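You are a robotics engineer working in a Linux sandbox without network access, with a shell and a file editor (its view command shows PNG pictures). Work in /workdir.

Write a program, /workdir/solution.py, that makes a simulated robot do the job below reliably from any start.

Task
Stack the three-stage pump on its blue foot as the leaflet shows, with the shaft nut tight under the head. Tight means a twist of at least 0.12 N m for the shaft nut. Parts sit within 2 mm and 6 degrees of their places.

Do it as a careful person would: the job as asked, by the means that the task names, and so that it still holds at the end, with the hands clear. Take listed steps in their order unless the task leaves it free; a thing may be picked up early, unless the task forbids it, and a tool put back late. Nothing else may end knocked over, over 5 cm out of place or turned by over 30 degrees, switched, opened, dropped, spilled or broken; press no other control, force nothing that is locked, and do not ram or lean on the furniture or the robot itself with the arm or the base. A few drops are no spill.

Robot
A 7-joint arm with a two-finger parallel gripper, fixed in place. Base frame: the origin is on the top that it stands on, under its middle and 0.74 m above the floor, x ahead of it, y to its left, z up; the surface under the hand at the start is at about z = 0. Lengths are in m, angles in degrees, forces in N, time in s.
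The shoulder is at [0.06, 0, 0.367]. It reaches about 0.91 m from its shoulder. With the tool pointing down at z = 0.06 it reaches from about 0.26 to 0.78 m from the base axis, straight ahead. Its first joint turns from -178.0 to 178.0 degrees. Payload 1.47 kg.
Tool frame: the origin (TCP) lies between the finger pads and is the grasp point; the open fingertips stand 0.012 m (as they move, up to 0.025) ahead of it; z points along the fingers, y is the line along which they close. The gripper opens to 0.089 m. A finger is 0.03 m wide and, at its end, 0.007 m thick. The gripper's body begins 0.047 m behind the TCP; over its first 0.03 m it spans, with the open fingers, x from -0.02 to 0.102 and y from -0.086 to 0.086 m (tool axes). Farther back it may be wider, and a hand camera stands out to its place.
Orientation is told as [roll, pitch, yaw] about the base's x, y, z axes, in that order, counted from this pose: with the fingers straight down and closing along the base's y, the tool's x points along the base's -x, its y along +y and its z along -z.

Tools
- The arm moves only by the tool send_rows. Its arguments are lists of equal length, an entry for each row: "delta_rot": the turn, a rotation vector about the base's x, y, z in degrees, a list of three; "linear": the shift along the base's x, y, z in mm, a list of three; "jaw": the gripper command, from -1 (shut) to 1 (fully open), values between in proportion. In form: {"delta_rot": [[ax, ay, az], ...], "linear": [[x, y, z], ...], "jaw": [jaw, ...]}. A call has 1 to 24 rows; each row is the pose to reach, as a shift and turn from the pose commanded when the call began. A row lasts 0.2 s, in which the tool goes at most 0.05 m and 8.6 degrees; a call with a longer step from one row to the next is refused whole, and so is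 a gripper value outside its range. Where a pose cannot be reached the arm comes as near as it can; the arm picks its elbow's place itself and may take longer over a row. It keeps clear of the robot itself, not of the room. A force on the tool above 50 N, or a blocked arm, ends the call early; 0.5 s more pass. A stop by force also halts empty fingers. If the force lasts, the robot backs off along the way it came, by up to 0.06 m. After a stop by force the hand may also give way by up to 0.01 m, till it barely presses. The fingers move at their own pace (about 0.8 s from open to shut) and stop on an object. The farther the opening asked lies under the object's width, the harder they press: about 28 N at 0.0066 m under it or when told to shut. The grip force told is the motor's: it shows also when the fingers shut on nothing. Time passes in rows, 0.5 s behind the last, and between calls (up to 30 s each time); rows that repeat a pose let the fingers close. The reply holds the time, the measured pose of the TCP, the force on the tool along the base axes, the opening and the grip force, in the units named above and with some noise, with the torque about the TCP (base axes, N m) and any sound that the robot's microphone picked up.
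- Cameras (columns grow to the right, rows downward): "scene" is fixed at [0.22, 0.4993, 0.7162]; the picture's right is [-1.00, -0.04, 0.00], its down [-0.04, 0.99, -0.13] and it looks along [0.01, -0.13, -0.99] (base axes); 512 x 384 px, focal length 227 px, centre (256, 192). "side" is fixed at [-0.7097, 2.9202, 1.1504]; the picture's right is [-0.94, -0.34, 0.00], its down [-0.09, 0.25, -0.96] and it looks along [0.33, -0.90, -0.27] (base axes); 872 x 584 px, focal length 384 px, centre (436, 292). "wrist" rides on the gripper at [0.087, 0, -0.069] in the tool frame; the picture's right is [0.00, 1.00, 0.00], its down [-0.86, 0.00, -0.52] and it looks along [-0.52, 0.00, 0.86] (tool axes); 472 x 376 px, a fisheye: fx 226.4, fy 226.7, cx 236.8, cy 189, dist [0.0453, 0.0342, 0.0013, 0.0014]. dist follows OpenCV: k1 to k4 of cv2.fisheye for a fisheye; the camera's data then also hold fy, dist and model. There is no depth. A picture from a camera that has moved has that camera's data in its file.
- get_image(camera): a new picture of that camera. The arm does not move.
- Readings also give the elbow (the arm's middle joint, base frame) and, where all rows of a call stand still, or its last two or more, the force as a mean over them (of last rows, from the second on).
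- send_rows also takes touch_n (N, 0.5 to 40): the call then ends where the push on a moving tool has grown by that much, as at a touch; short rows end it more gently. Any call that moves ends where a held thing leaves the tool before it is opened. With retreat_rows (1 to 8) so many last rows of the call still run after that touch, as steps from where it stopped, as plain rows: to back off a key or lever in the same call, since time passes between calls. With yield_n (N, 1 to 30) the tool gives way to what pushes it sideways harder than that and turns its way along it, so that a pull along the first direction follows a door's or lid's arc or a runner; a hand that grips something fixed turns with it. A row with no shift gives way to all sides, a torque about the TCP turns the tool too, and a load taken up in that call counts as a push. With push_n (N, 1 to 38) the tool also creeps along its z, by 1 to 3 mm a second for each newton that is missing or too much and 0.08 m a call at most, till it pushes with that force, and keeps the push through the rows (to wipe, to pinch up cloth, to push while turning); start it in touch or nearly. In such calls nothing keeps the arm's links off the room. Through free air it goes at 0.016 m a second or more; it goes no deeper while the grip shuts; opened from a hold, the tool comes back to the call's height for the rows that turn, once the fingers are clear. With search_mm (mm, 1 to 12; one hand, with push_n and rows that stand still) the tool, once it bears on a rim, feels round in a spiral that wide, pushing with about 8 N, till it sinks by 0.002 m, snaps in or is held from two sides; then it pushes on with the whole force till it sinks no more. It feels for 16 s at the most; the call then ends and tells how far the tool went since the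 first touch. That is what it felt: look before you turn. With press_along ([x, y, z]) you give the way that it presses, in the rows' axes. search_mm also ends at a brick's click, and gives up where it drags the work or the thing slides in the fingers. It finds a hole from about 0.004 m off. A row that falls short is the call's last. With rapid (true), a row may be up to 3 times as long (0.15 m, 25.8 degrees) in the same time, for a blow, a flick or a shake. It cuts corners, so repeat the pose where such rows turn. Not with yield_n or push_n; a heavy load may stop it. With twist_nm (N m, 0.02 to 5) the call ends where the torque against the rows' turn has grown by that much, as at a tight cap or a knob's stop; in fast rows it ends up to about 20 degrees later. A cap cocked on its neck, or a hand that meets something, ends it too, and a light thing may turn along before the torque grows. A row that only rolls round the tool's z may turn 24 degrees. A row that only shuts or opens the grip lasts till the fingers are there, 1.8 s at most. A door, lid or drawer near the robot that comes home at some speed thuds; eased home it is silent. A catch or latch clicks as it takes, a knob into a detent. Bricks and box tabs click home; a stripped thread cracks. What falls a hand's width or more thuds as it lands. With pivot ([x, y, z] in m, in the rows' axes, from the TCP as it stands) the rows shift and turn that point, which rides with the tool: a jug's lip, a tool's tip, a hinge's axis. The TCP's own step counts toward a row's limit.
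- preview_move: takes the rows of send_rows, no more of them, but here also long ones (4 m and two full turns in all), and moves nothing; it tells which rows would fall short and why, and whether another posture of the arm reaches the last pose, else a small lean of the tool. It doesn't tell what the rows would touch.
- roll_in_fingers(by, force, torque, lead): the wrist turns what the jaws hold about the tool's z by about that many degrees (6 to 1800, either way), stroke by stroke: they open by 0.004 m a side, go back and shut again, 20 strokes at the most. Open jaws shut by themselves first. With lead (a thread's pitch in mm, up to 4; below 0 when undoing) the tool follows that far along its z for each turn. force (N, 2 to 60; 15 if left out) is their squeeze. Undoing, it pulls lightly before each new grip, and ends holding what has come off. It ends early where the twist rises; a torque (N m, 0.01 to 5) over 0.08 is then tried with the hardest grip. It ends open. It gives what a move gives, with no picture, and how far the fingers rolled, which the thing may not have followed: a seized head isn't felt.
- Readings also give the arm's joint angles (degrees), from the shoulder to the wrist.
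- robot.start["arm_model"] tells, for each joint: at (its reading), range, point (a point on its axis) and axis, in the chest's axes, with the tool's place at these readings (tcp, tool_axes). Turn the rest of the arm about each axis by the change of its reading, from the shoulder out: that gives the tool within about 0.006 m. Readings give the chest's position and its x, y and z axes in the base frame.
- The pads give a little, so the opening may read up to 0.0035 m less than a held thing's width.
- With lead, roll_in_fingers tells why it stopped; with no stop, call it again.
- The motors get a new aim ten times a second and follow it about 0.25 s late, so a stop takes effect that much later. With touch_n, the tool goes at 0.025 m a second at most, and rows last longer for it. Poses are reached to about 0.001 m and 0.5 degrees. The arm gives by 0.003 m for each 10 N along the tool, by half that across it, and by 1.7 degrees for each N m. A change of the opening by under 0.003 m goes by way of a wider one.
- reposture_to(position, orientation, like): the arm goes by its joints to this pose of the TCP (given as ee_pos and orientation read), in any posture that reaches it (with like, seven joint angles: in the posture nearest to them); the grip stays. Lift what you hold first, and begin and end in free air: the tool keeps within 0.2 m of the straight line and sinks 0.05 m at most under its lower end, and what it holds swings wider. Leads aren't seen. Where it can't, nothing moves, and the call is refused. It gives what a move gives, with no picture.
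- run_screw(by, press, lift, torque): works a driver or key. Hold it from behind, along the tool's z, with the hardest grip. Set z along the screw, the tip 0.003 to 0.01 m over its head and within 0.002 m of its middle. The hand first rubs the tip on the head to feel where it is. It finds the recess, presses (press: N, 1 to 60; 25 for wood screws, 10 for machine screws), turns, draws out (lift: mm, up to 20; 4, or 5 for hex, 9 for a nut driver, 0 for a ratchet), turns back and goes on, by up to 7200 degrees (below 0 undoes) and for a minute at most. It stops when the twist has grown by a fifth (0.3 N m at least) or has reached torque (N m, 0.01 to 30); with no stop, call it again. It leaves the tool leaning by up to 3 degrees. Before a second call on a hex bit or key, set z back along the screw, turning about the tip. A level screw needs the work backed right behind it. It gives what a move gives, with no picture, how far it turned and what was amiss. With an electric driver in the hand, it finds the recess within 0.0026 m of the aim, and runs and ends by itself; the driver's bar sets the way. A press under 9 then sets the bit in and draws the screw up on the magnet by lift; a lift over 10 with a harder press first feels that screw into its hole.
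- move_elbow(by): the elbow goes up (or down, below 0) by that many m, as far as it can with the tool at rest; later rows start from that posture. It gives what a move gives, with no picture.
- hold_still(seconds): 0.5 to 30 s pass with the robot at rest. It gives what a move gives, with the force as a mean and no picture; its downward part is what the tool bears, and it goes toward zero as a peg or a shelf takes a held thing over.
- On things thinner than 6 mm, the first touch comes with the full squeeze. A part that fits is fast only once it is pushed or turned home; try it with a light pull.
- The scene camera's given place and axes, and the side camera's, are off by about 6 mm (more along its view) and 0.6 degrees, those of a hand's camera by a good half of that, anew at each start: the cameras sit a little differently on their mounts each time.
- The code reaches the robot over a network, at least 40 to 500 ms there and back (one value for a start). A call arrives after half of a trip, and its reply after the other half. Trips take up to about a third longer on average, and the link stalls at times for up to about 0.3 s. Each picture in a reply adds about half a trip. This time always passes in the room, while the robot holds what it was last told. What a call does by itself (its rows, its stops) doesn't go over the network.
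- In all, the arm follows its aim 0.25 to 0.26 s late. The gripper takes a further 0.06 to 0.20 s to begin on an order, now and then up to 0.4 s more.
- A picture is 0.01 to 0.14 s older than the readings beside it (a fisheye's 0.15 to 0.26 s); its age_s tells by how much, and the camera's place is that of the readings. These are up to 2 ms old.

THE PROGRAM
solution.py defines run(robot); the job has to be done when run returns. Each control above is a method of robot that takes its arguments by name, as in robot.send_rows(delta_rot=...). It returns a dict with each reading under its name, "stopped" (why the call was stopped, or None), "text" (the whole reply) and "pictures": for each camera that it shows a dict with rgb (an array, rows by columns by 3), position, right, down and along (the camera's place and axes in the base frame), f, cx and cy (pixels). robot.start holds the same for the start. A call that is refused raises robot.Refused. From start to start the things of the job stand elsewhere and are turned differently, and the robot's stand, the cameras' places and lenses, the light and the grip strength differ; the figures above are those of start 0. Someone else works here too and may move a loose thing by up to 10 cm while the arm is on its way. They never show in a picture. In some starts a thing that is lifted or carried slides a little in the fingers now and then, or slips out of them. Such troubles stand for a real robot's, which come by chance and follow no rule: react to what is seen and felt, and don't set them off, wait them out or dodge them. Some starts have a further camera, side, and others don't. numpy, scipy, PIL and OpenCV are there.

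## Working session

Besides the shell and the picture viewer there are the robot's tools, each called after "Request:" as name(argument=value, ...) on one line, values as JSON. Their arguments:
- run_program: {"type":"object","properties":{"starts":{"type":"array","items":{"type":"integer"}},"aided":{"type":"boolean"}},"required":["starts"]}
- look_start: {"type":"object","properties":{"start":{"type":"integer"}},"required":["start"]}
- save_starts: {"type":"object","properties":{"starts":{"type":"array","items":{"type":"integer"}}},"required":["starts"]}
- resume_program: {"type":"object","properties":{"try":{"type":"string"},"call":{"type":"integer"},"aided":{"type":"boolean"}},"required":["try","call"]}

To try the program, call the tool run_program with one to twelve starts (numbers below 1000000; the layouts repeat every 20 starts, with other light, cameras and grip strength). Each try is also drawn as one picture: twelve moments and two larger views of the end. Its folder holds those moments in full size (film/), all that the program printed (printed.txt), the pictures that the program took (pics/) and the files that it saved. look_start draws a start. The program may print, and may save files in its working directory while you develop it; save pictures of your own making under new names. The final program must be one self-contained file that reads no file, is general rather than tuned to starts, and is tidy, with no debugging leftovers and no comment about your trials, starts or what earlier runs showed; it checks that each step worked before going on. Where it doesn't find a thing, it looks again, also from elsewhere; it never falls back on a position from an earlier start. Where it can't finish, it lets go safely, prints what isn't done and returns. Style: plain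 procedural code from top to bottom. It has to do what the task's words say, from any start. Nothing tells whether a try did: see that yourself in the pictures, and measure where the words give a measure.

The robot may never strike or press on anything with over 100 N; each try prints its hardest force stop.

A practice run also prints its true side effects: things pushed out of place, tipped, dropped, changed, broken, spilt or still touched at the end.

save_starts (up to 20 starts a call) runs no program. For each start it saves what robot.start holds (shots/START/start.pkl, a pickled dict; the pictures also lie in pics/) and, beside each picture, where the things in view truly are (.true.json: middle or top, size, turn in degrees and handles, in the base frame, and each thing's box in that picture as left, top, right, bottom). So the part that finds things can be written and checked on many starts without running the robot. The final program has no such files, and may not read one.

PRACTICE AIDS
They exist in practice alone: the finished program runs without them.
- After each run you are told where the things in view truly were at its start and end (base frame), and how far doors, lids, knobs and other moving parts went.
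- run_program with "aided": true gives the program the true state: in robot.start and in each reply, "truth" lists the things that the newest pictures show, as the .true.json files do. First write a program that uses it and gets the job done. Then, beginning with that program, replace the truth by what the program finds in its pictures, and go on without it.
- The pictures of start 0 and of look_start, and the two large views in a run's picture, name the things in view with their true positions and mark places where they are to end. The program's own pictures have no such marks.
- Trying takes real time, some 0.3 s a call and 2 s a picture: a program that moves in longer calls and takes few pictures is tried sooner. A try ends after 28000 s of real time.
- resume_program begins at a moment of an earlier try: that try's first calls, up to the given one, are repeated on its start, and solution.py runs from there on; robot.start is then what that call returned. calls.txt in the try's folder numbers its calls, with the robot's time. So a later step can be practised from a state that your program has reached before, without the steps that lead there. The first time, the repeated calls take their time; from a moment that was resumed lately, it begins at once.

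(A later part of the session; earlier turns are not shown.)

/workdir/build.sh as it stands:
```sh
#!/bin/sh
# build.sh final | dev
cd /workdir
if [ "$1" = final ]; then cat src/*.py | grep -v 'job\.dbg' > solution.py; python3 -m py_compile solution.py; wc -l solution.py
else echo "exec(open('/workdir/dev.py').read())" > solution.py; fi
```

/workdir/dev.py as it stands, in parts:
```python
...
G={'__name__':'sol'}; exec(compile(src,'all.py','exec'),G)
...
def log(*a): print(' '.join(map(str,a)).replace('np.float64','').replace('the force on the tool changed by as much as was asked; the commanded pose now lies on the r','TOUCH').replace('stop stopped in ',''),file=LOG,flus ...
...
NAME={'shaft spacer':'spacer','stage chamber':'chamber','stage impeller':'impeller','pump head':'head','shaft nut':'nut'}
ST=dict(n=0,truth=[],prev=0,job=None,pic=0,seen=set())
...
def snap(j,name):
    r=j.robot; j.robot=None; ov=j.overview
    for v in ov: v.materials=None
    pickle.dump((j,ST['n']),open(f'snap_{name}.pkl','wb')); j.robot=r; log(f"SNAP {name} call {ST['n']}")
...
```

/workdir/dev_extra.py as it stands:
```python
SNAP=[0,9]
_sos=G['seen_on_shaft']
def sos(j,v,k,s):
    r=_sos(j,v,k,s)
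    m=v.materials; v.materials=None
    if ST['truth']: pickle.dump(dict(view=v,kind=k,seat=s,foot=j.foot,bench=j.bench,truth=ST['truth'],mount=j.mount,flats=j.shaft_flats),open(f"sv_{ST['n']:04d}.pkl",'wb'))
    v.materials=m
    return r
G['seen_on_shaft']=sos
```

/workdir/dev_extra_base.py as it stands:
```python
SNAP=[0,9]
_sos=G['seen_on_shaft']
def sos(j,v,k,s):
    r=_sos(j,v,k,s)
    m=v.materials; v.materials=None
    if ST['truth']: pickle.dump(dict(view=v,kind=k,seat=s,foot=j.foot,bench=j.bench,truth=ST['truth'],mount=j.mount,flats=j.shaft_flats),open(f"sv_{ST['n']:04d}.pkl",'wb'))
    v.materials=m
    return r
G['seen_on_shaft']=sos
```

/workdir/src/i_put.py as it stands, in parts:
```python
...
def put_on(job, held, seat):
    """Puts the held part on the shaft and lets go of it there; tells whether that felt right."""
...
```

Request:
run_program(starts=[502,503,505,507,508,509,510,511,512,513,515,516])

```text
start 502: the program ran to its end; ended at 921 s after 503 calls; force stops 0; side effects: none; picture: runs/045_start502/film.png
truly, at the start (base frame, m): shaft spacer middle [0.466, 0.015, 0.008], turned 20.0 degrees; stage chamber middle [0.49, 0.115, 0.019], turned -42.0 degrees; stage impeller middle [0.42, -0.275, 0.008], turned -76.0 degrees; shaft spacer middle [0.419, 0.048, 0.008], turned 122.0 degrees; stage chamber middle [0.417, 0.238, 0.019], turned 31.0 degrees; stage impeller middle [0.65, 0.009, 0.008], turned 1.0 degrees; shaft spacer middle [0.609, 0.091, 0.008], turned 30.0 degrees; stage chamber middle [0.284, -0.115, 0.019], turned 161.0 degrees; stage impeller middle [0.715, -0.102, 0.008], turned -149.0 degrees; pump head middle [0.6, -0.427, 0.019], turned 94.0 degrees; shaft nut middle [0.546, -0.261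, 0.008], turned -98.0 degrees
truly, at the end (base frame, m): stage chamber middle [0.541, -0.075, 0.079], turned -44.0 degrees; stage chamber middle [0.541, -0.074, 0.047], turned -12.0 degrees; stage chamber middle [0.541, -0.074, 0.111], turned -120.0 degrees; stage impeller middle [0.541, -0.074, 0.111], turned -106.0 degrees; pump head middle [0.541, -0.074, 0.143], turned 123.0 degrees; shaft nut middle [0.541, -0.074, 0.126], turned -133.0 degrees; leaflet middle [0.728, 0.177, 0.133], turned -47.0 degrees

start 503: the program ran to its end; ended at 886 s after 515 calls; force stops 0; side effects: none; picture: runs/045_start503/film.png
truly, at the start (base frame, m): shaft spacer middle [0.591, 0.16, 0.008], turned -77.0 degrees; stage chamber middle [0.275, 0.346, 0.019], turned -54.0 degrees; stage impeller middle [0.487, 0.141, 0.008], turned -153.0 degrees; shaft spacer middle [0.274, 0.498, 0.008], turned -169.0 degrees; stage chamber middle [0.079, 0.307, 0.019], turned 125.0 degrees; stage impeller middle [0.449, 0.46, 0.008], turned 82.0 degrees; shaft spacer middle [0.727, 0.257, 0.008], turned 118.0 degrees; stage chamber middle [0.306, 0.108, 0.019], turned 109.0 degrees; stage impeller middle [0.65, 0.289, 0.008], turned -90.0 degrees; pump head middle [0.748, 0.436, 0.019], turned 118.0 degrees; shaft nut middle [0.613, 0.216, 0.008], turned 147.0 degrees
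truly, at the end (base frame, m): stage chamber middle [0.435, 0.33, 0.047], turned -70.0 degrees; stage impeller middle [0.435, 0.33, 0.079], turned -123.0 degrees; stage chamber middle [0.435, 0.33, 0.079], turned 36.0 degrees; stage impeller middle [0.435, 0.33, 0.047], turned 59.0 degrees; stage chamber middle [0.435, 0.33, 0.111], turned -173.0 degrees; stage impeller middle [0.435, 0.33, 0.111], turned -60.0 degrees; pump head middle [0.436, 0.33, 0.143], turned 142.0 degrees; shaft nut middle [0.435, 0.33, 0.126], turned 159.0 degrees; leaflet middle [0.498, 0.633, 0.133], turned -2.0 degrees

start 505: the program ran to its end; ended at 1001 s after 554 calls; force stops 0; side effects: none; picture: runs/045_start505/film.png
truly, at the start (base frame, m): shaft spacer middle [0.553, 0.28, 0.008], turned -36.0 degrees; stage chamber middle [0.238, 0.275, 0.019], turned -155.0 degrees; stage impeller middle [0.486, 0.147, 0.008], turned -106.0 degrees; shaft spacer middle [0.418, 0.463, 0.008], turned -91.0 degrees; stage chamber middle [0.034, 0.303, 0.019], turned 73.0 degrees; stage impeller middle [0.742, 0.397, 0.008], turned 157.0 degrees; shaft spacer middle [0.482, 0.219, 0.008], turned -166.0 degrees; stage chamber middle [0.363, 0.17, 0.019], turned 88.0 degrees; stage impeller middle [0.564, 0.448, 0.008], turned -98.0 degrees; pump head middle [0.779, 0.168, 0.019], turned -85.0 degrees; shaft nut middle [0.346, 0.433, 0.008], turned -147.0 degrees
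truly, at the end (base frame, m): stage chamber middle [0.436, 0.329, 0.079], turned -125.0 degrees; stage chamber middle [0.436, 0.329, 0.111], turned -30.0 degrees; stage impeller middle [0.435, 0.33, 0.111], turned 178.0 degrees; stage chamber middle [0.435, 0.33, 0.047], turned 121.0 degrees; pump head middle [0.435, 0.33, 0.143], turned -52.0 degrees; shaft nut middle [0.435, 0.33, 0.126], turned 156.0 degrees; leaflet middle [0.391, 0.645, 0.133], turned 1.0 degrees

start 507: the program ran to its end; ended at 811 s after 503 calls; force stops 0; side effects: none; picture: runs/045_start507/film.png
truly, at the start (base frame, m): shaft spacer middle [0.319, -0.732, 0.008], turned -177.0 degrees; stage chamber middle [0.172, -0.64, 0.019], turned 174.0 degrees; stage impeller middle [0.302, -0.109, 0.008], turned -145.0 degrees; shaft spacer middle [0.132, -0.466, 0.008], turned 77.0 degrees; stage chamber middle [0.205, -0.785, 0.019], turned 176.0 degrees; stage impeller middle [0.141, -0.219, 0.008], turned -178.0 degrees; shaft spacer middle [0.273, -0.333, 0.008], turned -11.0 degrees; stage chamber middle [0.338, -0.617, 0.019], turned 85.0 degrees; stage impeller middle [0.422, -0.38, 0.008], turned -59.0 degrees; pump head middle [0.437, -0.115, 0.019], turned -113.0 degrees; shaft nut middle [0.37, -0.273, 0.008], turned -159.0 degrees; leaflet middle [-0.028, -0.449, 0.133], turned 95.0 degrees
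truly, at the end (base frame, m): stage chamber middle [0.27, -0.466, 0.079], turned -170.0 degrees; stage impeller middle [0.27, -0.465, 0.111], turned -150.0 degrees; stage chamber middle [0.271, -0.465, 0.111], turned -170.0 degrees; stage chamber middle [0.271, -0.465, 0.047], turned 83.0 degrees; pump head middle [0.27, -0.465, 0.143], turned -163.0 degrees; shaft nut middle [0.27, -0.465, 0.126], turned 170.0 degrees; leaflet middle [-0.028, -0.449, 0.133], turned 95.0 degrees

start 508: the program ran to its end; ended at 940 s after 547 calls; force stops 0; side effects: none; picture: runs/045_start508/film.png
truly, at the start (base frame, m): shaft spacer middle [0.482, 0.427, 0.008], turned 89.0 degrees; stage chamber middle [0.297, 0.41, 0.019], turned 103.0 degrees; stage impeller middle [0.416, 0.138, 0.008], turned -34.0 degrees; shaft spacer middle [0.673, 0.284, 0.008], turned -1.0 degrees; stage chamber middle [0.172, 0.454, 0.019], turned -84.0 degrees; stage impeller middle [0.596, 0.222, 0.008], turned -176.0 degrees; shaft spacer middle [0.692, 0.161, 0.008], turned -29.0 degrees; stage chamber middle [0.172, 0.195, 0.019], turned 67.0 degrees; stage impeller middle [0.766, 0.265, 0.008], turned 171.0 degrees; pump head middle [0.768, 0.432, 0.019], turned -24.0 degrees; shaft nut middle [0.558, 0.374, 0.008], turned 129.0 degrees
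truly, at the end (base frame, m): stage chamber middle [0.435, 0.33, 0.047], turned 84.0 degrees; stage chamber middle [0.435, 0.329, 0.079], turned -135.0 degrees; stage chamber middle [0.436, 0.329, 0.111], turned -25.0 degrees; stage impeller middle [0.435, 0.33, 0.111], turned -179.0 degrees; pump head middle [0.436, 0.329, 0.143], turned -2.0 degrees; shaft nut middle [0.435, 0.33, 0.126], turned 99.0 degrees; leaflet middle [0.512, 0.635, 0.133], turned -5.0 degrees

start 509: the program ran to its end; ended at 826 s after 503 calls; force stops 0; side effects: none; picture: runs/045_start509/film.png
truly, at the start (base frame, m): shaft spacer middle [0.549, 0.264, 0.008], turned -108.0 degrees; stage chamber middle [0.301, 0.407, 0.019], turned 6.0 degrees; stage impeller middle [0.446, 0.16, 0.008], turned -33.0 degrees; shaft spacer middle [0.556, 0.363, 0.008], turned 119.0 degrees; stage chamber middle [0.142, 0.381, 0.019], turned 97.0 degrees; stage impeller middle [0.648, 0.506, 0.008], turned -132.0 degrees; shaft spacer middle [0.325, 0.196, 0.008], turned -65.0 degrees; stage chamber middle [0.195, 0.26, 0.019], turned 0.0 degrees; stage impeller middle [0.754, 0.401, 0.008], turned 98.0 degrees; pump head middle [0.67, 0.269, 0.019], turned 52.0 degrees; shaft nut middle [0.379, 0.43, 0.008], turned -106.0 degrees
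truly, at the end (base frame, m): stage chamber middle [0.435, 0.33, 0.047], turned -13.0 degrees; stage chamber middle [0.435, 0.33, 0.079], turned 61.0 degrees; stage chamber middle [0.435, 0.33, 0.111], turned 39.0 degrees; stage impeller middle [0.435, 0.33, 0.111], turned 118.0 degrees; pump head middle [0.435, 0.33, 0.143], turned 70.0 degrees; shaft nut middle [0.435, 0.33, 0.126], turned -151.0 degrees; leaflet middle [0.341, 0.628, 0.133], turned 5.0 degrees

start 510: the program ran to its end; ended at 941 s after 563 calls; force stops 0; side effects: none; picture: runs/045_start510/film.png
truly, at the start (base frame, m): shaft spacer middle [0.351, 0.275, 0.008], turned 133.0 degrees; stage chamber middle [0.253, -0.112, 0.019], turned 143.0 degrees; stage impeller middle [0.314, -0.236, 0.008], turned -111.0 degrees; shaft spacer middle [0.472, 0.154, 0.008], turned -9.0 degrees; stage chamber middle [0.349, 0.448, 0.019], turned 76.0 degrees; stage impeller middle [0.557, -0.006, 0.008], turned -130.0 degrees; shaft spacer middle [0.277, 0.128, 0.008], turned -67.0 degrees; stage chamber middle [0.178, 0.252, 0.019], turned -10.0 degrees; stage impeller middle [0.733, -0.068, 0.008], turned -10.0 degrees; pump head middle [0.576, -0.259, 0.019], turned -51.0 degrees; shaft nut middle [0.603, 0.068, 0.008], turned -179.0 degrees; leaflet middle [0.623, 0.278, 0.133], turned -49.0 degrees
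truly, at the end (base frame, m): stage chamber middle [0.399, 0.068, 0.079], turned -144.0 degrees; stage impeller middle [0.399, 0.067, 0.111], turned -47.0 degrees; stage chamber middle [0.399, 0.068, 0.047], turned -14.0 degrees; stage chamber middle [0.4, 0.068, 0.111], turned -82.0 degrees; pump head middle [0.4, 0.068, 0.143], turned 47.0 degrees; shaft nut middle [0.399, 0.067, 0.126], turned -170.0 degrees; leaflet middle [0.623, 0.278, 0.133], turned -49.0 degrees

start 511: the program ran to its end; ended at 846 s after 497 calls; force stops 0; side effects: none; picture: runs/045_start511/film.png
truly, at the start (base frame, m): shaft spacer middle [0.235, -0.046, 0.008], turned -4.0 degrees; stage chamber middle [0.461, 0.132, 0.019], turned -163.0 degrees; stage impeller middle [0.594, 0.06, 0.008], turned 63.0 degrees; shaft spacer middle [0.385, 0.064, 0.008], turned 150.0 degrees; stage chamber middle [0.224, 0.181, 0.019], turned 85.0 degrees; stage impeller middle [0.614, -0.125, 0.008], turned -87.0 degrees; shaft spacer middle [0.526, -0.308, 0.008], turned 139.0 degrees; stage chamber middle [0.333, -0.017, 0.019], turned -59.0 degrees; stage impeller middle [0.726, -0.226, 0.008], turned -78.0 degrees; pump head middle [0.559, -0.399, 0.019], turned -62.0 degrees; shaft nut middle [0.446, -0.15, 0.008], turned -128.0 degrees
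truly, at the end (base frame, m): stage chamber middle [0.506, -0.039, 0.047], turned 172.0 degrees; stage chamber middle [0.506, -0.039, 0.111], turned -25.0 degrees; stage chamber middle [0.506, -0.039, 0.079], turned 4.0 degrees; stage impeller middle [0.506, -0.039, 0.111], turned -46.0 degrees; pump head middle [0.506, -0.039, 0.143], turned -28.0 degrees; shaft nut middle [0.506, -0.039, 0.126], turned -129.0 degrees; leaflet middle [0.744, 0.16, 0.133], turned -40.0 degrees

start 512: the program ran to its end; ended at 838 s after 494 calls; force stops 0; side effects: none; picture: runs/045_start512/film.png
truly, at the start (base frame, m): shaft spacer middle [0.357, 0.112, 0.008], turned 92.0 degrees; stage chamber middle [0.242, 0.455, 0.019], turned -179.0 degrees; stage impeller middle [0.501, 0.47, 0.008], turned -92.0 degrees; shaft spacer middle [0.37, 0.206, 0.008], turned 31.0 degrees; stage chamber middle [0.104, 0.437, 0.019], turned 147.0 degrees; stage impeller middle [0.759, 0.391, 0.008], turned 95.0 degrees; shaft spacer middle [0.204, 0.164, 0.008], turned 114.0 degrees; stage chamber middle [0.108, 0.251, 0.019], turned 27.0 degrees; stage impeller middle [0.626, 0.347, 0.008], turned 133.0 degrees; pump head middle [0.785, 0.24, 0.019], turned -137.0 degrees; shaft nut middle [0.249, 0.369, 0.008], turned -79.0 degrees
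truly, at the end (base frame, m): stage chamber middle [0.385, 0.33, 0.047], turned 157.0 degrees; stage chamber middle [0.385, 0.33, 0.079], turned 108.0 degrees; stage impeller middle [0.385, 0.33, 0.111], turned 119.0 degrees; stage chamber middle [0.385, 0.33, 0.111], turned 67.0 degrees; pump head middle [0.385, 0.33, 0.143], turned -109.0 degrees; shaft nut middle [0.385, 0.33, 0.126], turned -139.0 degrees; leaflet middle [0.41, 0.641, 0.133], turned -2.0 degrees

start 513: the program ran to its end; ended at 913 s after 543 calls; force stops 0; side effects: none; picture: runs/045_start513/film.png
truly, at the start (base frame, m): shaft spacer middle [0.609, 0.33, 0.008], turned -11.0 degrees; stage chamber middle [0.389, 0.357, 0.019], turned -180.0 degrees; stage impeller middle [0.687, 0.314, 0.008], turned -102.0 degrees; shaft spacer middle [0.563, 0.325, 0.008], turned 23.0 degrees; stage chamber middle [0.267, 0.221, 0.019], turned 39.0 degrees; stage impeller middle [0.74, 0.075, 0.008], turned 118.0 degrees; shaft spacer middle [0.609, 0.209, 0.008], turned 144.0 degrees; stage chamber middle [0.289, 0.029, 0.019], turned 132.0 degrees; stage impeller middle [0.48, 0.007, 0.008], turned 64.0 degrees; pump head middle [0.874, 0.141, 0.019], turned -77.0 degrees; shaft nut middle [0.597, 0.281, 0.008], turned -10.0 degrees
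truly, at the end (base frame, m): stage chamber middle [0.485, 0.23, 0.047], turned 161.0 degrees; stage chamber middle [0.485, 0.23, 0.079], turned 60.0 degrees; stage impeller middle [0.485, 0.23, 0.111], turned 118.0 degrees; stage chamber middle [0.486, 0.23, 0.111], turned -135.0 degrees; stage impeller middle [0.485, 0.23, 0.047], turned 118.0 degrees; pump head middle [0.486, 0.23, 0.143], turned -59.0 degrees; shaft nut middle [0.485, 0.23, 0.126], turned -38.0 degrees; leaflet middle [0.578, 0.539, 0.133], turned -4.0 degrees

start 515: the program ran to its end; ended at 961 s after 502 calls; force stops 0; side effects: none; picture: runs/045_start515/film.png
truly, at the start (base frame, m): shaft spacer middle [0.288, 0.285, 0.008], turned 0.0 degrees; stage chamber middle [0.215, 0.385, 0.019], turned 111.0 degrees; stage impeller middle [0.342, 0.456, 0.008], turned -177.0 degrees; shaft spacer middle [0.454, 0.229, 0.008], turned 141.0 degrees; stage chamber middle [0.278, 0.109, 0.019], turned -31.0 degrees; stage impeller middle [0.59, 0.387, 0.008], turned -150.0 degrees; shaft spacer middle [0.49, 0.293, 0.008], turned -39.0 degrees; stage chamber middle [0.185, 0.243, 0.019], turned 5.0 degrees; stage impeller middle [0.557, 0.085, 0.008], turned 42.0 degrees; pump head middle [0.736, 0.355, 0.019], turned -113.0 degrees; shaft nut middle [0.784, 0.229, 0.008], turned 134.0 degrees; leaflet middle [0.344, 0.629, 0.133], turned 0.0 degrees
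truly, at the end (base frame, m): stage chamber middle [0.385, 0.33, 0.047], turned 90.0 degrees; stage impeller middle [0.385, 0.33, 0.047], turned 179.0 degrees; stage chamber middle [0.385, 0.329, 0.111], turned 62.0 degrees; stage chamber middle [0.385, 0.33, 0.079], turned -72.0 degrees; stage impeller middle [0.385, 0.33, 0.111], turned 57.0 degrees; pump head middle [0.386, 0.329, 0.143], turned -88.0 degrees; shaft nut middle [0.385, 0.33, 0.126], turned 99.0 degrees; leaflet middle [0.344, 0.629, 0.133], turned 0.0 degrees

start 516: the program ran to its end; ended at 958 s after 531 calls; force stops 0; side effects: none; picture: runs/045_start516/film.png
truly, at the start (base frame, m): shaft spacer middle [0.625, 0.394, 0.008], turned 126.0 degrees; stage chamber middle [0.699, 0.164, 0.019], turned 113.0 degrees; stage impeller middle [0.383, 0.109, 0.008], turned 116.0 degrees; shaft spacer middle [0.484, 0.117, 0.008], turned -18.0 degrees; stage chamber middle [0.806, 0.012, 0.019], turned -107.0 degrees; stage impeller middle [0.277, 0.459, 0.008], turned 99.0 degrees; shaft spacer middle [0.116, 0.294, 0.008], turned 54.0 degrees; stage chamber middle [0.774, 0.365, 0.019], turned 167.0 degrees; stage impeller middle [0.498, 0.381, 0.008], turned -29.0 degrees; pump head middle [0.268, 0.265, 0.019], turned -140.0 degrees; shaft nut middle [0.371, 0.292, 0.008], turned 111.0 degrees
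truly, at the end (base frame, m): stage chamber middle [0.515, 0.22, 0.047], turned 123.0 degrees; stage impeller middle [0.515, 0.22, 0.111], turned 176.0 degrees; stage chamber middle [0.515, 0.22, 0.111], turned -84.0 degrees; stage impeller middle [0.515, 0.22, 0.079], turned 57.0 degrees; stage chamber middle [0.515, 0.22, 0.079], turned 166.0 degrees; stage impeller middle [0.515, 0.22, 0.047], turned -62.0 degrees; pump head middle [0.515, 0.22, 0.143], turned -121.0 degrees; shaft nut middle [0.515, 0.22, 0.126], turned 84.0 degrees; leaflet middle [0.448, -0.066, 0.133], turned -176.0 degrees
```

```bash
cd /workdir && for d in runs/045_start*; do echo "$d: $(cat $d/printed.txt | head -3)"; done; ls runs/045_start508; python3 slips.py 2>&1 | tail -15; cat slips.py
```

```text
runs/045_start502: 
runs/045_start503: 
runs/045_start505: 
runs/045_start507: 
runs/045_start508: 
runs/045_start509: 
runs/045_start510: 
runs/045_start511: 
runs/045_start512: 
runs/045_start513: 
runs/045_start515: 
runs/045_start516: 
calls.txt
film
film.png
pics
printed.txt
solution.py
import sys,re,glob
for d in sorted(sum([[x[:-8] for x in glob.glob(f'runs/{a}/log.txt')] for a in sys.argv[1:]],[])):
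    L=open(d+'/log.txt').read().split('\n'); kind=None
    for i,l in enumerate(L):
        m=re.search(r"plan_grip \[.*?\] \('(\w+)'",l)
        if m: kind=m.group(1)
        if 'left the tool' in l or re.search(r'pick \[.*w 0\.0$',l):
            pos=re.search(r'\[(-?[\d.]+, -?[\d.]+, -?[\d.]+)\]',l.split('centre')[-1])
            nxt=next((x for x in L[i:i+25] if 'look_near' in x or 'seen_on_shaft' in x),'')
            tr=re.findall(r'\(\[([-\d., ]+)\], (\d+)',nxt)
            p=[float(x)/1000 for x in pos.group(1).split(',')]
            tr=sorted(tr,key=lambda t:sum((float(a)-b)**2 for a,b in zip(t[0].split(',')[:2],p)))[:1]
            print(d[5:],re.search(r'#\d+',l).group(),kind,pos.group(1),'->','shaft' if 'seen_on' in nxt else '',tr)
```

View /workdir/runs/045_start510/film.png

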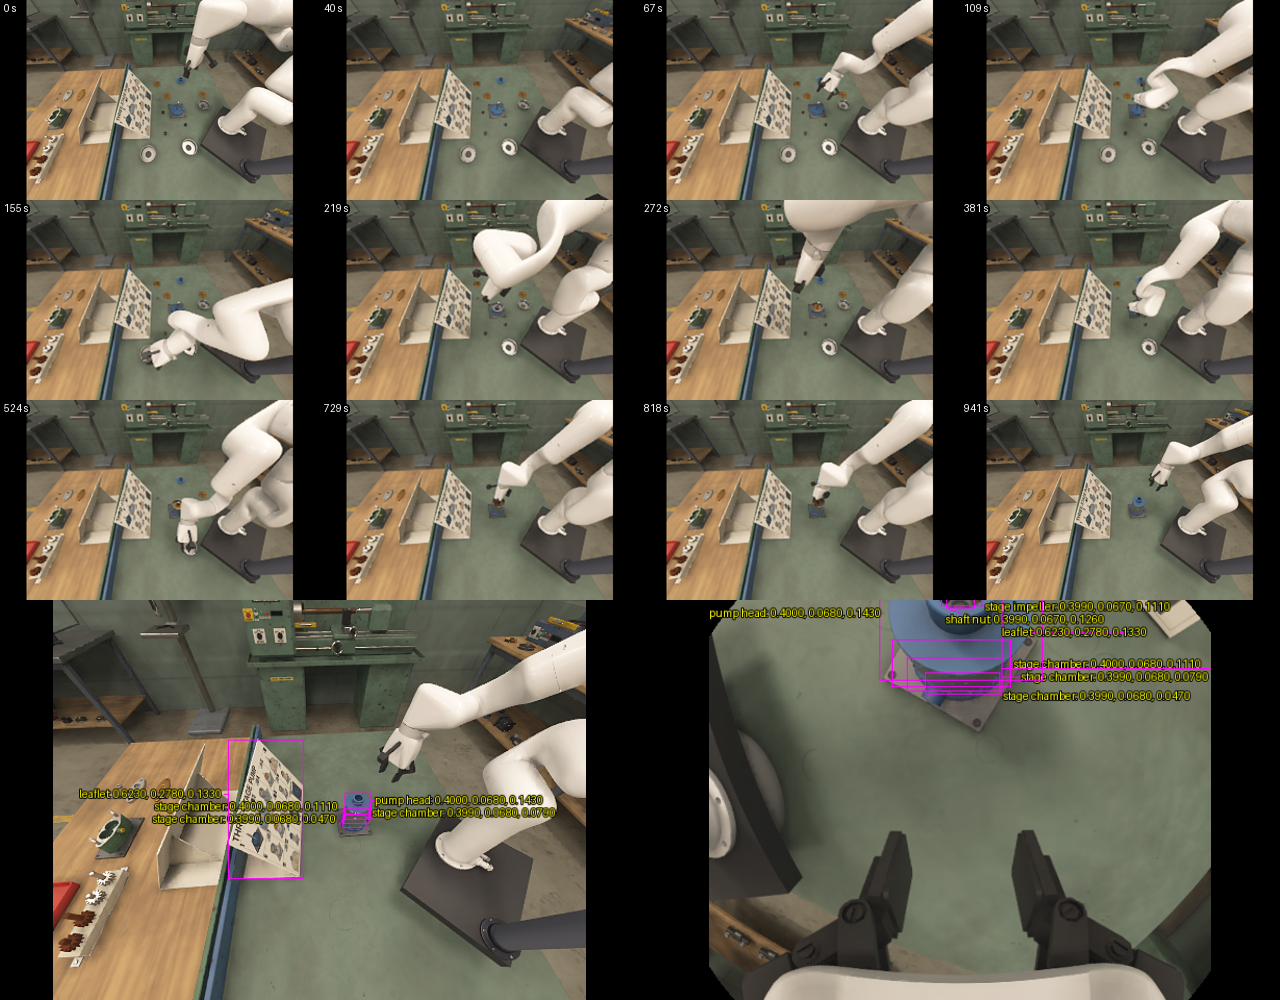

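```bash
cd /workdir && cat > /tmp/sl.py <<'E'
import re,glob,numpy as np
rows=[];nr=0
for f in sorted(glob.glob('runs/0[2-4]*/log.txt')):
    L=open(f).read().split('\n'); foot=None; kind=None; pick=None; tp=None
    if not any('measure_foot' in l for l in L): continue
    nr+=1
    for i,l in enumerate(L):
        m=re.search(r'measure_foot \[.*?\] \(\[(.*?)\]',l)
        if m: foot=np.array(eval(m[1]))
        m=re.search(r"plan_grip \[.*?\] \('(\w+)', \[(.*?)\]",l)
        if m: kind=m[1]; pick=np.array(eval(m[2]))
        m=re.search(r't(\d+) pick ',l)
        if m: tp=int(m[1])
        if ('left the tool' in l) and foot is not None:
            m=re.search(r'\] \[(-?[\d.]+, -?[\d.]+, -?[\d.]+)\]',l)
            p=np.array(eval(m[1])); t=next((int(re.search(r' t(\d+) ',x)[1]) for x in L[i:] if re.search(r' t(\d+) ',x)),0)
            nxt=next((x for x in L[i:i+25] if 'look_near' in x or 'seen_on_shaft' in x),'')
            rows.append((round(np.hypot(*(p-foot)[:2])),round(p[2]),kind,round(np.hypot(*(p[:2]-pick))),t-(tp or 0),'shaft' if 'seen_on' in nxt else '',f[5:17]))
print(nr,len(rows))
for r in sorted(rows)[:22]: print(r)
print(np.percentile([r[3] for r in rows],[0,25,50,75,100]),np.bincount([max(r[4],0) for r in rows]))
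E
python3 /tmp/sl.py; grep -c "put_on.*(False" runs/0{33,36,40}*/log.txt | awk -F: '{s+=$2} END {print s}'
```

```text
70 34
(9, 178, 'spacer', 306, 4, 'shaft', '029_start408')
(14, 302, 'spacer', 120, 3, 'shaft', '036_start420')
(34, 189, 'head', 211, 3, 'shaft', '036_start429')
(35, 179, 'spacer', 175, 3, 'shaft', '020_start1/l')
(40, 185, 'impeller', 71, 2, 'shaft', '036_start421')
(41, 179, 'spacer', 163, 4, 'shaft', '036_start426')
(53, 178, 'spacer', 266, 4, 'shaft', '033_start419')
(66, 179, 'spacer', 144, 4, 'shaft', '036_start426')
(100, 185, 'impeller', 277, 4, 'shaft', '029_start408')
(102, 95, 'nut', 242, 4, '', '040_start440')
(102, 102, 'nut', 241, 3, '', '036_start420')
(103, 156, 'spacer', 29, 3, '', '029_start409')
(104, 190, 'chamber', 83, 3, '', '029_start406')
(107, 175, 'spacer', 150, 4, '', '040_start444')
(109, 146, 'chamber', 301, 3, '', '036_start401')
(114, 107, 'chamber', 280, 3, '', '033_start401')
(127, 157, 'impeller', 148, 3, '', '021_start14/')
(130, 110, 'impeller', 268, 3, '', '036_start428')
(132, 147, 'impeller', 155, 2, '', '036_start428')
(138, 97, 'impeller', 149, 2, '', '029_start411')
(138, 151, 'head', 314, 3, '', '022_start217')
(142, 96, 'impeller', 183, 2, '', '036_start429')
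[  7.  126.  170.5 237.  314. ] [ 0  0  9 14  9  0  0  0  0  0  0  0  0  0  0  0  0  0  0  1  0  0  0  0
  0  0  0  0  0  0  1]
39
```

```bash
cd /workdir && cat > dev_drop.py <<'E'
# development only: lets go of parts on purpose near the pump, to practise the recovery
exec(open('/workdir/dev_extra_base.py').read())
import random
DR=dict(held=None,done=set(),P=dict(spacer=0.8,nut=0.8,impeller=0.35,chamber=0.3,head=0.4),far=0.08,n=0)
_pp=G['plan_placing']; _fo=G['follow']
def pp(j,h,s):
    r=_pp(j,h,s); DR['held']=None
    if r[1] is not None and j.jaw==-1 and (h.kind,s) not in DR['done']:
        DR['done'].add((h.kind,s))
        if random.random()<DR['P'][h.kind]: DR['held']=h
    return r
def fo(j,path):
    h=DR['held']; DR['held']=None
    if h is None or len(path)<3: return _fo(j,path)
    P,A=G['from_polar'](path); c=P+A@h.offset; d=np.hypot(*(c-j.foot)[:,:2].T)
    k=int(np.argmin(abs(d-random.uniform(0.0,DR['far'])))); a=max(k-6,0)
    if a and not _fo(j,path[:a]): return False
    p,ax=G['pose'](j); P,A=P[a:k+2],A[a:k+2]
    rw=G['rows'](j,P-p,G['rotation_vector'](A@ax.T)); rw['jaw']=[-1.0 if i<k-a else G['jaw_for'](j.width+0.016) for i in range(len(P))]
    j.reading=j.robot.send_rows(**rw); j.reading=j.robot.hold_still(seconds=1.0); G['set_opening'](j,0.0)
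    tr=j.robot.get_image(camera='scene').get('truth',[])
    DR['n']+=1
    log(f"#{ST['n']} DROP",h.kind,'at',round(d[k]*1000),'top',round(j.stack_top*1000),[(round(1000*G['apart'](t['centre'],j.foot)),round(t['centre'][2]*1000),t['tilt']) for t in tr if NAME.get(t['name'])==h.kind and (G['apart'](t['centre'],j.foot)<0.13 or t['tilt']>3)])
    s=(j.robot,[v.materials for v in j.overview]); snap(j,f"drop{DR['n']}")
    return False
G['plan_placing']=pp; G['follow']=fo
E
echo "exec(open('/workdir/dev_drop.py').read())" > dev_extra.py; ./build.sh dev
```

```text
(no output)
```

Request:
run_program(starts=[520,521,522,523,526,527,530,531,533,534,536,539], aided=true)

```text
start 520: the program ran to its end; ended at 712 s after 476 calls; force stops 0; side effects: none; picture: runs/046_start520/film.png
truly, at the start (base frame, m): shaft spacer middle [0.441, 0.343, 0.008], turned -147.0 degrees; stage chamber middle [0.149, 0.392, 0.019], turned -137.0 degrees; stage impeller middle [0.484, 0.272, 0.008], turned 98.0 degrees; shaft spacer middle [0.348, 0.634, 0.008], turned 90.0 degrees; stage chamber middle [0.475, 0.578, 0.019], turned 128.0 degrees; stage impeller middle [0.278, -0.054, 0.008], turned -73.0 degrees; shaft spacer middle [0.404, 0.4, 0.008], turned 31.0 degrees; stage chamber middle [0.31, 0.408, 0.019], turned -153.0 degrees; stage impeller middle [0.457, 0.152, 0.008], turned -159.0 degrees; pump head middle [0.192, 0.127, 0.019], turned 67.0 degrees; shaft nut middle [0.362, -0.077, 0.008], turned -78.0 degrees; leaflet middle [0.648, 0.286, 0.133], turned -92.0 degrees
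truly, at the end (base frame, m): 
Stopped: the chamber could not be put on. Not put on: chamber, impeller, spacer, chamber, impeller, nut, head.
calls 476 previews 66

start 521: the program ran to its end; ended at 650 s after 471 calls; force stops 0; side effects: none; picture: runs/046_start521/film.png
truly, at the start (base frame, m): shaft spacer middle [0.311, -0.272, 0.008], turned -7.0 degrees; stage chamber middle [0.16, -0.548, 0.019], turned 90.0 degrees; stage impeller middle [0.381, -0.375, 0.008], turned 83.0 degrees; shaft spacer middle [0.301, -0.468, 0.008], turned -143.0 degrees; stage chamber middle [0.2, -0.759, 0.019], turned -98.0 degrees; stage impeller middle [0.156, -0.437, 0.008], turned -73.0 degrees; shaft spacer middle [0.362, -0.215, 0.008], turned 111.0 degrees; stage chamber middle [0.339, -0.626, 0.019], turned 106.0 degrees; stage impeller middle [0.331, 0.092, 0.008], turned -92.0 degrees; pump head middle [0.219, 0.03, 0.019], turned 82.0 degrees; shaft nut middle [0.358, -0.502, 0.008], turned -133.0 degrees; leaflet middle [-0.045, -0.458, 0.133], turned 93.0 degrees
truly, at the end (base frame, m): stage chamber middle [0.27, -0.365, 0.047], turned 109.0 degrees; stage impeller middle [0.428, -0.398, 0.008], turned 70.0 degrees; stage chamber middle [0.2, -0.759, 0.019], turned -98.0 degrees; stage impeller middle [0.27, -0.365, 0.047], turned -30.0 degrees; stage chamber middle [0.27, -0.366, 0.079], turned 111.0 degrees; stage impeller middle [0.331, 0.092, 0.008], turned -92.0 degrees; pump head middle [0.219, 0.03, 0.019], turned 82.0 degrees
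Stopped: the impeller could not be put on. Not put on: impeller, spacer, chamber, impeller, nut, head.
calls 471 previews 81

start 522: the program ran to its end; ended at 1188 s after 815 calls; force stops 0; side effects: none; picture: runs/046_start522/film.png
truly, at the start (base frame, m): shaft spacer middle [0.466, 0.015, 0.008], turned 20.0 degrees; stage chamber middle [0.49, 0.115, 0.019], turned -42.0 degrees; stage impeller middle [0.42, -0.275, 0.008], turned -76.0 degrees; shaft spacer middle [0.419, 0.048, 0.008], turned 122.0 degrees; stage chamber middle [0.417, 0.238, 0.019], turned 31.0 degrees; stage impeller middle [0.65, 0.009, 0.008], turned 1.0 degrees; shaft spacer middle [0.609, 0.091, 0.008], turned 30.0 degrees; stage chamber middle [0.284, -0.115, 0.019], turned 161.0 degrees; stage impeller middle [0.715, -0.102, 0.008], turned -149.0 degrees; pump head middle [0.6, -0.427, 0.019], turned 94.0 degrees; shaft nut middle [0.546, -0.261, 0.008], turned -98.0 degrees; leaflet middle [0.728, 0.177, 0.133], turned -47.0 degrees
truly, at the end (base frame, m): stage chamber middle [0.541, -0.074, 0.047], turned -67.0 degrees; stage impeller middle [0.268, -0.198, 0.008], turned 62.0 degrees; stage chamber middle [0.541, -0.074, 0.079], turned -11.0 degrees; stage impeller middle [0.541, -0.074, 0.047], turned 15.0 degrees; shaft spacer middle [0.541, -0.073, 0.095], turned 5.0 degrees; stage chamber middle [0.285, -0.115, 0.019], turned 161.0 degrees; stage impeller middle [0.541, -0.074, 0.079], turned -104.0 degrees; pump head middle [0.6, -0.427, 0.019], turned 94.0 degrees; shaft nut middle [0.546, -0.261, 0.008], turned -98.0 degrees
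Stopped: the chamber could not be put on. Not put on: chamber, impeller, nut, head.
calls 815 previews 67

start 523: the program ran to its end; ended at 1521 s after 988 calls; force stops 0; side effects: none; picture: runs/046_start523/film.png
truly, at the start (base frame, m): shaft spacer middle [0.591, 0.16, 0.008], turned -77.0 degrees; stage chamber middle [0.275, 0.346, 0.019], turned -54.0 degrees; stage impeller middle [0.487, 0.141, 0.008], turned -153.0 degrees; shaft spacer middle [0.274, 0.498, 0.008], turned -169.0 degrees; stage chamber middle [0.079, 0.307, 0.019], turned 125.0 degrees; stage impeller middle [0.449, 0.46, 0.008], turned 82.0 degrees; shaft spacer middle [0.727, 0.257, 0.008], turned 118.0 degrees; stage chamber middle [0.306, 0.108, 0.019], turned 109.0 degrees; stage impeller middle [0.65, 0.289, 0.008], turned -90.0 degrees; pump head middle [0.748, 0.436, 0.019], turned 118.0 degrees; shaft nut middle [0.613, 0.216, 0.008], turned 147.0 degrees
truly, at the end (base frame, m): stage chamber middle [0.435, 0.33, 0.057], turned -64.0 degrees; stage impeller middle [0.487, 0.141, 0.008], turned -153.0 degrees; shaft spacer middle [0.424, 0.352, 0.031], turned 145.0 degrees; stage chamber middle [0.183, 0.454, 0.019], turned 81.0 degrees; stage impeller middle [0.435, 0.33, 0.055], turned 60.0 degrees; shaft spacer middle [0.435, 0.33, 0.071], turned 150.0 degrees; stage chamber middle [0.487, 0.239, 0.025], turned 65.0 degrees; stage impeller middle [0.65, 0.289, 0.008], turned -90.0 degrees; pump head middle [0.748, 0.436, 0.019], turned 118.0 degrees; leaflet middle [0.498, 0.633, 0.133], turned -2.0 degrees
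Stopped: the chamber could not be put on. Not put on: chamber, impeller, spacer, chamber, impeller, nut, head.
calls 988 previews 125

start 526: the program ran to its end; ended at 2482 s after 1224 calls; force stops 0; side effects: none; picture: runs/046_start526/film.png
truly, at the start (base frame, m): shaft spacer middle [0.447, 0.138, 0.008], turned 164.0 degrees; stage chamber middle [0.53, 0.085, 0.019], turned 141.0 degrees; stage impeller middle [0.48, -0.347, 0.008], turned -49.0 degrees; shaft spacer middle [0.418, 0.063, 0.008], turned -89.0 degrees; stage chamber middle [0.269, 0.126, 0.019], turned 120.0 degrees; stage impeller middle [0.755, -0.158, 0.008], turned 83.0 degrees; shaft spacer middle [0.653, -0.108, 0.008], turned 176.0 degrees; stage chamber middle [0.383, -0.224, 0.019], turned 108.0 degrees; stage impeller middle [0.579, -0.181, 0.008], turned -27.0 degrees; pump head middle [0.629, -0.299, 0.019], turned 145.0 degrees; shaft nut middle [0.322, 0.01, 0.008], turned 121.0 degrees; leaflet middle [0.692, 0.16, 0.133], turned -47.0 degrees
truly, at the end (base frame, m): stage chamber middle [0.47, -0.074, 0.054], turned 163.0 degrees; stage impeller middle [0.475, -0.369, 0.008], turned -45.0 degrees; stage chamber middle [0.269, 0.126, 0.019], turned 120.0 degrees; stage impeller middle [0.47, -0.074, 0.061], turned 73.0 degrees; shaft spacer middle [0.653, -0.108, 0.008], turned 176.0 degrees; stage chamber middle [0.383, -0.224, 0.019], turned 108.0 degrees; stage impeller middle [0.535, -0.305, 0.008], turned -90.0 degrees; pump head middle [0.629, -0.299, 0.019], turned 145.0 degrees; shaft nut middle [0.322, 0.01, 0.008], turned 121.0 degrees
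Stopped: the impeller could not be put on. Not put on: impeller, spacer, chamber, impeller, spacer, chamber, impeller, nut, head.
calls 1224 previews 121

start 527: the program ran to its end; ended at 1130 s after 723 calls; force stops 0; side effects: none; picture: runs/046_start527/film.png
truly, at the start (base frame, m): shaft spacer middle [0.319, -0.732, 0.008], turned -177.0 degrees; stage chamber middle [0.172, -0.64, 0.019], turned 174.0 degrees; stage impeller middle [0.302, -0.109, 0.008], turned -145.0 degrees; shaft spacer middle [0.132, -0.466, 0.008], turned 77.0 degrees; stage chamber middle [0.205, -0.785, 0.019], turned 176.0 degrees; stage impeller middle [0.141, -0.219, 0.008], turned -178.0 degrees; shaft spacer middle [0.273, -0.333, 0.008], turned -11.0 degrees; stage chamber middle [0.338, -0.617, 0.019], turned 85.0 degrees; stage impeller middle [0.422, -0.38, 0.008], turned -59.0 degrees; pump head middle [0.437, -0.115, 0.019], turned -113.0 degrees; shaft nut middle [0.37, -0.273, 0.008], turned -159.0 degrees
truly, at the end (base frame, m): stage chamber middle [0.271, -0.466, 0.079], turned -172.0 degrees; stage impeller middle [0.302, -0.109, 0.008], turned -145.0 degrees; shaft spacer middle [0.078, -0.458, 0.011], turned 86.0 degrees; stage chamber middle [0.205, -0.785, 0.019], turned 176.0 degrees; stage impeller middle [0.27, -0.465, 0.079], turned -90.0 degrees; stage chamber middle [0.27, -0.465, 0.047], turned 83.0 degrees; stage impeller middle [0.27, -0.465, 0.047], turned -29.0 degrees; pump head middle [0.437, -0.115, 0.019], turned -113.0 degrees; leaflet middle [-0.028, -0.449, 0.133], turned 95.0 degrees
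Stopped: the spacer could not be put on. Not put on: spacer, chamber, impeller, nut, head.
calls 723 previews 56

start 530: the program ran to its end; ended at 850 s after 479 calls; force stops 0; side effects: none; picture: runs/046_start530/film.png
truly, at the start (base frame, m): shaft spacer middle [0.351, 0.275, 0.008], turned 133.0 degrees; stage chamber middle [0.253, -0.112, 0.019], turned 143.0 degrees; stage impeller middle [0.314, -0.236, 0.008], turned -111.0 degrees; shaft spacer middle [0.472, 0.153, 0.008], turned -9.0 degrees; stage chamber middle [0.349, 0.448, 0.019], turned 76.0 degrees; stage impeller middle [0.557, -0.007, 0.008], turned -130.0 degrees; shaft spacer middle [0.277, 0.128, 0.008], turned -67.0 degrees; stage chamber middle [0.178, 0.252, 0.019], turned -10.0 degrees; stage impeller middle [0.733, -0.068, 0.008], turned -11.0 degrees; pump head middle [0.575, -0.26, 0.019], turned -51.0 degrees; shaft nut middle [0.603, 0.068, 0.008], turned -179.0 degrees
truly, at the end (base frame, m): shaft spacer middle [0.399, 0.067, 0.063], turned -47.0 degrees; stage chamber middle [0.253, -0.112, 0.019], turned 143.0 degrees; stage impeller middle [0.314, -0.236, 0.008], turned -111.0 degrees; stage chamber middle [0.4, 0.067, 0.047], turned -16.0 degrees; stage impeller middle [0.4, 0.067, 0.047], turned -165.0 degrees; shaft spacer middle [0.277, 0.128, 0.008], turned -67.0 degrees; stage chamber middle [0.295, 0.247, 0.019], turned 116.0 degrees; stage impeller middle [0.733, -0.068, 0.008], turned -11.0 degrees; pump head middle [0.575, -0.26, 0.019], turned -51.0 degrees; shaft nut middle [0.603, 0.068, 0.008], turned -179.0 degrees; leaflet middle [0.623, 0.278, 0.133], turned -49.0 degrees
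Stopped: the chamber could not be put on. Not put on: chamber, impeller, spacer, chamber, impeller, nut, head.
calls 479 previews 75

start 531: the program ran to its end; ended at 1267 s after 896 calls; force stops 0; side effects: none; picture: runs/046_start531/film.png
truly, at the start (base frame, m): shaft spacer middle [0.235, -0.046, 0.008], turned -4.0 degrees; stage chamber middle [0.461, 0.132, 0.019], turned -163.0 degrees; stage impeller middle [0.594, 0.06, 0.008], turned 63.0 degrees; shaft spacer middle [0.385, 0.064, 0.008], turned 150.0 degrees; stage chamber middle [0.224, 0.181, 0.019], turned 85.0 degrees; stage impeller middle [0.614, -0.125, 0.008], turned -87.0 degrees; shaft spacer middle [0.526, -0.308, 0.008], turned 139.0 degrees; stage chamber middle [0.333, -0.017, 0.019], turned -59.0 degrees; stage impeller middle [0.726, -0.226, 0.008], turned -78.0 degrees; pump head middle [0.559, -0.399, 0.019], turned -62.0 degrees; shaft nut middle [0.446, -0.15, 0.008], turned -128.0 degrees
truly, at the end (base frame, m): stage chamber middle [0.506, -0.038, 0.047], turned 173.0 degrees; stage impeller middle [0.594, 0.06, 0.008], turned 63.0 degrees; stage chamber middle [0.506, -0.038, 0.08], turned 16.0 degrees; stage chamber middle [0.921, -0.065, 0.019], turned -67.0 degrees; stage impeller middle [0.506, -0.039, 0.078], turned -44.0 degrees; pump head middle [0.559, -0.399, 0.019], turned -62.0 degrees
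Stopped: the spacer could not be put on. Not put on: spacer, chamber, impeller, nut, head.
calls 896 previews 76

start 533: the program ran to its end; ended at 634 s after 459 calls; force stops 0; side effects: none; picture: runs/046_start533/film.png
truly, at the start (base frame, m): shaft spacer middle [0.609, 0.33, 0.008], turned -11.0 degrees; stage chamber middle [0.389, 0.357, 0.019], turned -180.0 degrees; stage impeller middle [0.687, 0.314, 0.008], turned -102.0 degrees; shaft spacer middle [0.563, 0.325, 0.008], turned 23.0 degrees; stage chamber middle [0.267, 0.221, 0.019], turned 39.0 degrees; stage impeller middle [0.74, 0.075, 0.008], turned 118.0 degrees; shaft spacer middle [0.609, 0.209, 0.008], turned 144.0 degrees; stage chamber middle [0.289, 0.029, 0.019], turned 132.0 degrees; stage impeller middle [0.48, 0.007, 0.008], turned 64.0 degrees; pump head middle [0.874, 0.141, 0.019], turned -77.0 degrees; shaft nut middle [0.597, 0.281, 0.008], turned -10.0 degrees
truly, at the end (base frame, m): stage chamber middle [0.535, 0.396, 0.019], turned -32.0 degrees; stage impeller middle [0.687, 0.314, 0.008], turned -102.0 degrees; shaft spacer middle [0.563, 0.325, 0.008], turned 23.0 degrees; stage chamber middle [0.267, 0.221, 0.019], turned 39.0 degrees; stage impeller middle [0.74, 0.075, 0.008], turned 118.0 degrees; shaft spacer middle [0.486, 0.23, 0.031], turned 127.0 degrees; stage chamber middle [0.484, 0.229, 0.055], turned -109.0 degrees; stage impeller middle [0.48, 0.007, 0.008], turned 64.0 degrees; pump head middle [0.874, 0.141, 0.019], turned -77.0 degrees; shaft nut middle [0.597, 0.281, 0.008], turned -10.0 degrees
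Stopped: the chamber could not be put on. Not put on: chamber, impeller, spacer, chamber, impeller, spacer, chamber, impeller, nut, head.
calls 459 previews 56

start 534: the program ran to its end; ended at 1422 s after 918 calls; force stops 0; side effects: sp sleeve0 on the floor; picture: runs/046_start534/film.png
truly, at the start (base frame, m): shaft spacer middle [0.193, -0.192, 0.008], turned -83.0 degrees; stage chamber middle [0.465, 0.018, 0.019], turned 75.0 degrees; stage impeller middle [0.606, -0.083, 0.008], turned -114.0 degrees; shaft spacer middle [0.347, -0.101, 0.008], turned 129.0 degrees; stage chamber middle [0.193, 0.103, 0.019], turned 162.0 degrees; stage impeller middle [0.765, -0.362, 0.008], turned -45.0 degrees; shaft spacer middle [0.306, -0.225, 0.008], turned -133.0 degrees; stage chamber middle [0.242, -0.046, 0.019], turned -15.0 degrees; stage impeller middle [0.747, -0.189, 0.008], turned 106.0 degrees; pump head middle [0.652, -0.435, 0.019], turned -13.0 degrees; shaft nut middle [0.553, -0.393, 0.008], turned 22.0 degrees
truly, at the end (base frame, m): stage chamber middle [0.464, 0.018, 0.019], turned 75.0 degrees; stage impeller middle [0.47, -0.145, 0.055], turned -105.0 degrees; stage chamber middle [0.47, -0.146, 0.056], turned 8.0 degrees; stage impeller middle [0.765, -0.362, 0.008], turned -45.0 degrees; stage chamber middle [0.553, -0.003, 0.019], turned 176.0 degrees; stage impeller middle [0.747, -0.189, 0.008], turned 106.0 degrees; pump head middle [0.652, -0.435, 0.019], turned -13.0 degrees; shaft nut middle [0.553, -0.393, 0.008], turned 22.0 degrees
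Stopped: the spacer could not be put on. Not put on: spacer, chamber, impeller, spacer, chamber, impeller, nut, head.
calls 918 previews 94

start 536: the program ran to its end; ended at 1164 s after 777 calls; force stops 0; side effects: none; picture: runs/046_start536/film.png
truly, at the start (base frame, m): shaft spacer middle [0.625, 0.394, 0.008], turned 126.0 degrees; stage chamber middle [0.699, 0.164, 0.019], turned 113.0 degrees; stage impeller middle [0.383, 0.109, 0.008], turned 116.0 degrees; shaft spacer middle [0.484, 0.117, 0.008], turned -18.0 degrees; stage chamber middle [0.806, 0.012, 0.019], turned -107.0 degrees; stage impeller middle [0.277, 0.459, 0.008], turned 99.0 degrees; shaft spacer middle [0.116, 0.294, 0.008], turned 54.0 degrees; stage chamber middle [0.774, 0.365, 0.019], turned 167.0 degrees; stage impeller middle [0.498, 0.381, 0.008], turned -29.0 degrees; pump head middle [0.268, 0.265, 0.019], turned -140.0 degrees; shaft nut middle [0.371, 0.292, 0.008], turned 111.0 degrees
truly, at the end (base frame, m): stage chamber middle [0.515, 0.22, 0.047], turned 124.0 degrees; stage impeller middle [0.383, 0.109, 0.008], turned 116.0 degrees; stage chamber middle [0.806, 0.012, 0.019], turned -107.0 degrees; stage impeller middle [0.515, 0.22, 0.079], turned 60.0 degrees; stage chamber middle [0.516, 0.22, 0.079], turned 166.0 degrees; stage impeller middle [0.515, 0.22, 0.047], turned 0.0 degrees; pump head middle [0.268, 0.265, 0.019], turned -140.0 degrees
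Stopped: the spacer could not be put on. Not put on: spacer, chamber, impeller, nut, head.
calls 777 previews 53

start 539: the program ran to its end; ended at 1029 s after 623 calls; force stops 0; side effects: none; picture: runs/046_start539/film.png
truly, at the start (base frame, m): shaft spacer middle [0.555, -0.166, 0.008], turned -138.0 degrees; stage chamber middle [0.392, -0.126, 0.019], turned 157.0 degrees; stage impeller middle [0.399, -0.48, 0.008], turned 1.0 degrees; shaft spacer middle [0.26, -0.226, 0.008], turned -155.0 degrees; stage chamber middle [0.402, 0.023, 0.019], turned 65.0 degrees; stage impeller middle [0.299, -0.698, 0.008], turned -94.0 degrees; shaft spacer middle [0.366, -0.574, 0.008], turned -45.0 degrees; stage chamber middle [0.193, -0.103, 0.019], turned -69.0 degrees; stage impeller middle [0.146, -0.412, 0.008], turned -117.0 degrees; pump head middle [0.176, -0.579, 0.019], turned -161.0 degrees; shaft nut middle [0.48, -0.381, 0.008], turned 71.0 degrees; leaflet middle [0.64, -0.417, 0.133], turned -89.0 degrees
truly, at the end (base frame, m): stage chamber middle [0.33, -0.335, 0.047], turned 154.0 degrees; stage impeller middle [0.33, -0.335, 0.079], turned -91.0 degrees; shaft spacer middle [0.529, -0.078, 0.008], turned -127.0 degrees; stage chamber middle [0.33, -0.334, 0.079], turned -20.0 degrees; stage impeller middle [0.299, -0.698, 0.008], turned -94.0 degrees; stage chamber middle [0.193, -0.103, 0.019], turned -69.0 degrees; stage impeller middle [0.33, -0.335, 0.047], turned -90.0 degrees; pump head middle [0.176, -0.579, 0.019], turned -161.0 degrees; shaft nut middle [0.48, -0.381, 0.008], turned 71.0 degrees; leaflet middle [0.64, -0.417, 0.133], turned -89.0 degrees
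Stopped: the spacer could not be put on. Not put on: spacer, chamber, impeller, nut, head.
calls 623 previews 74
```

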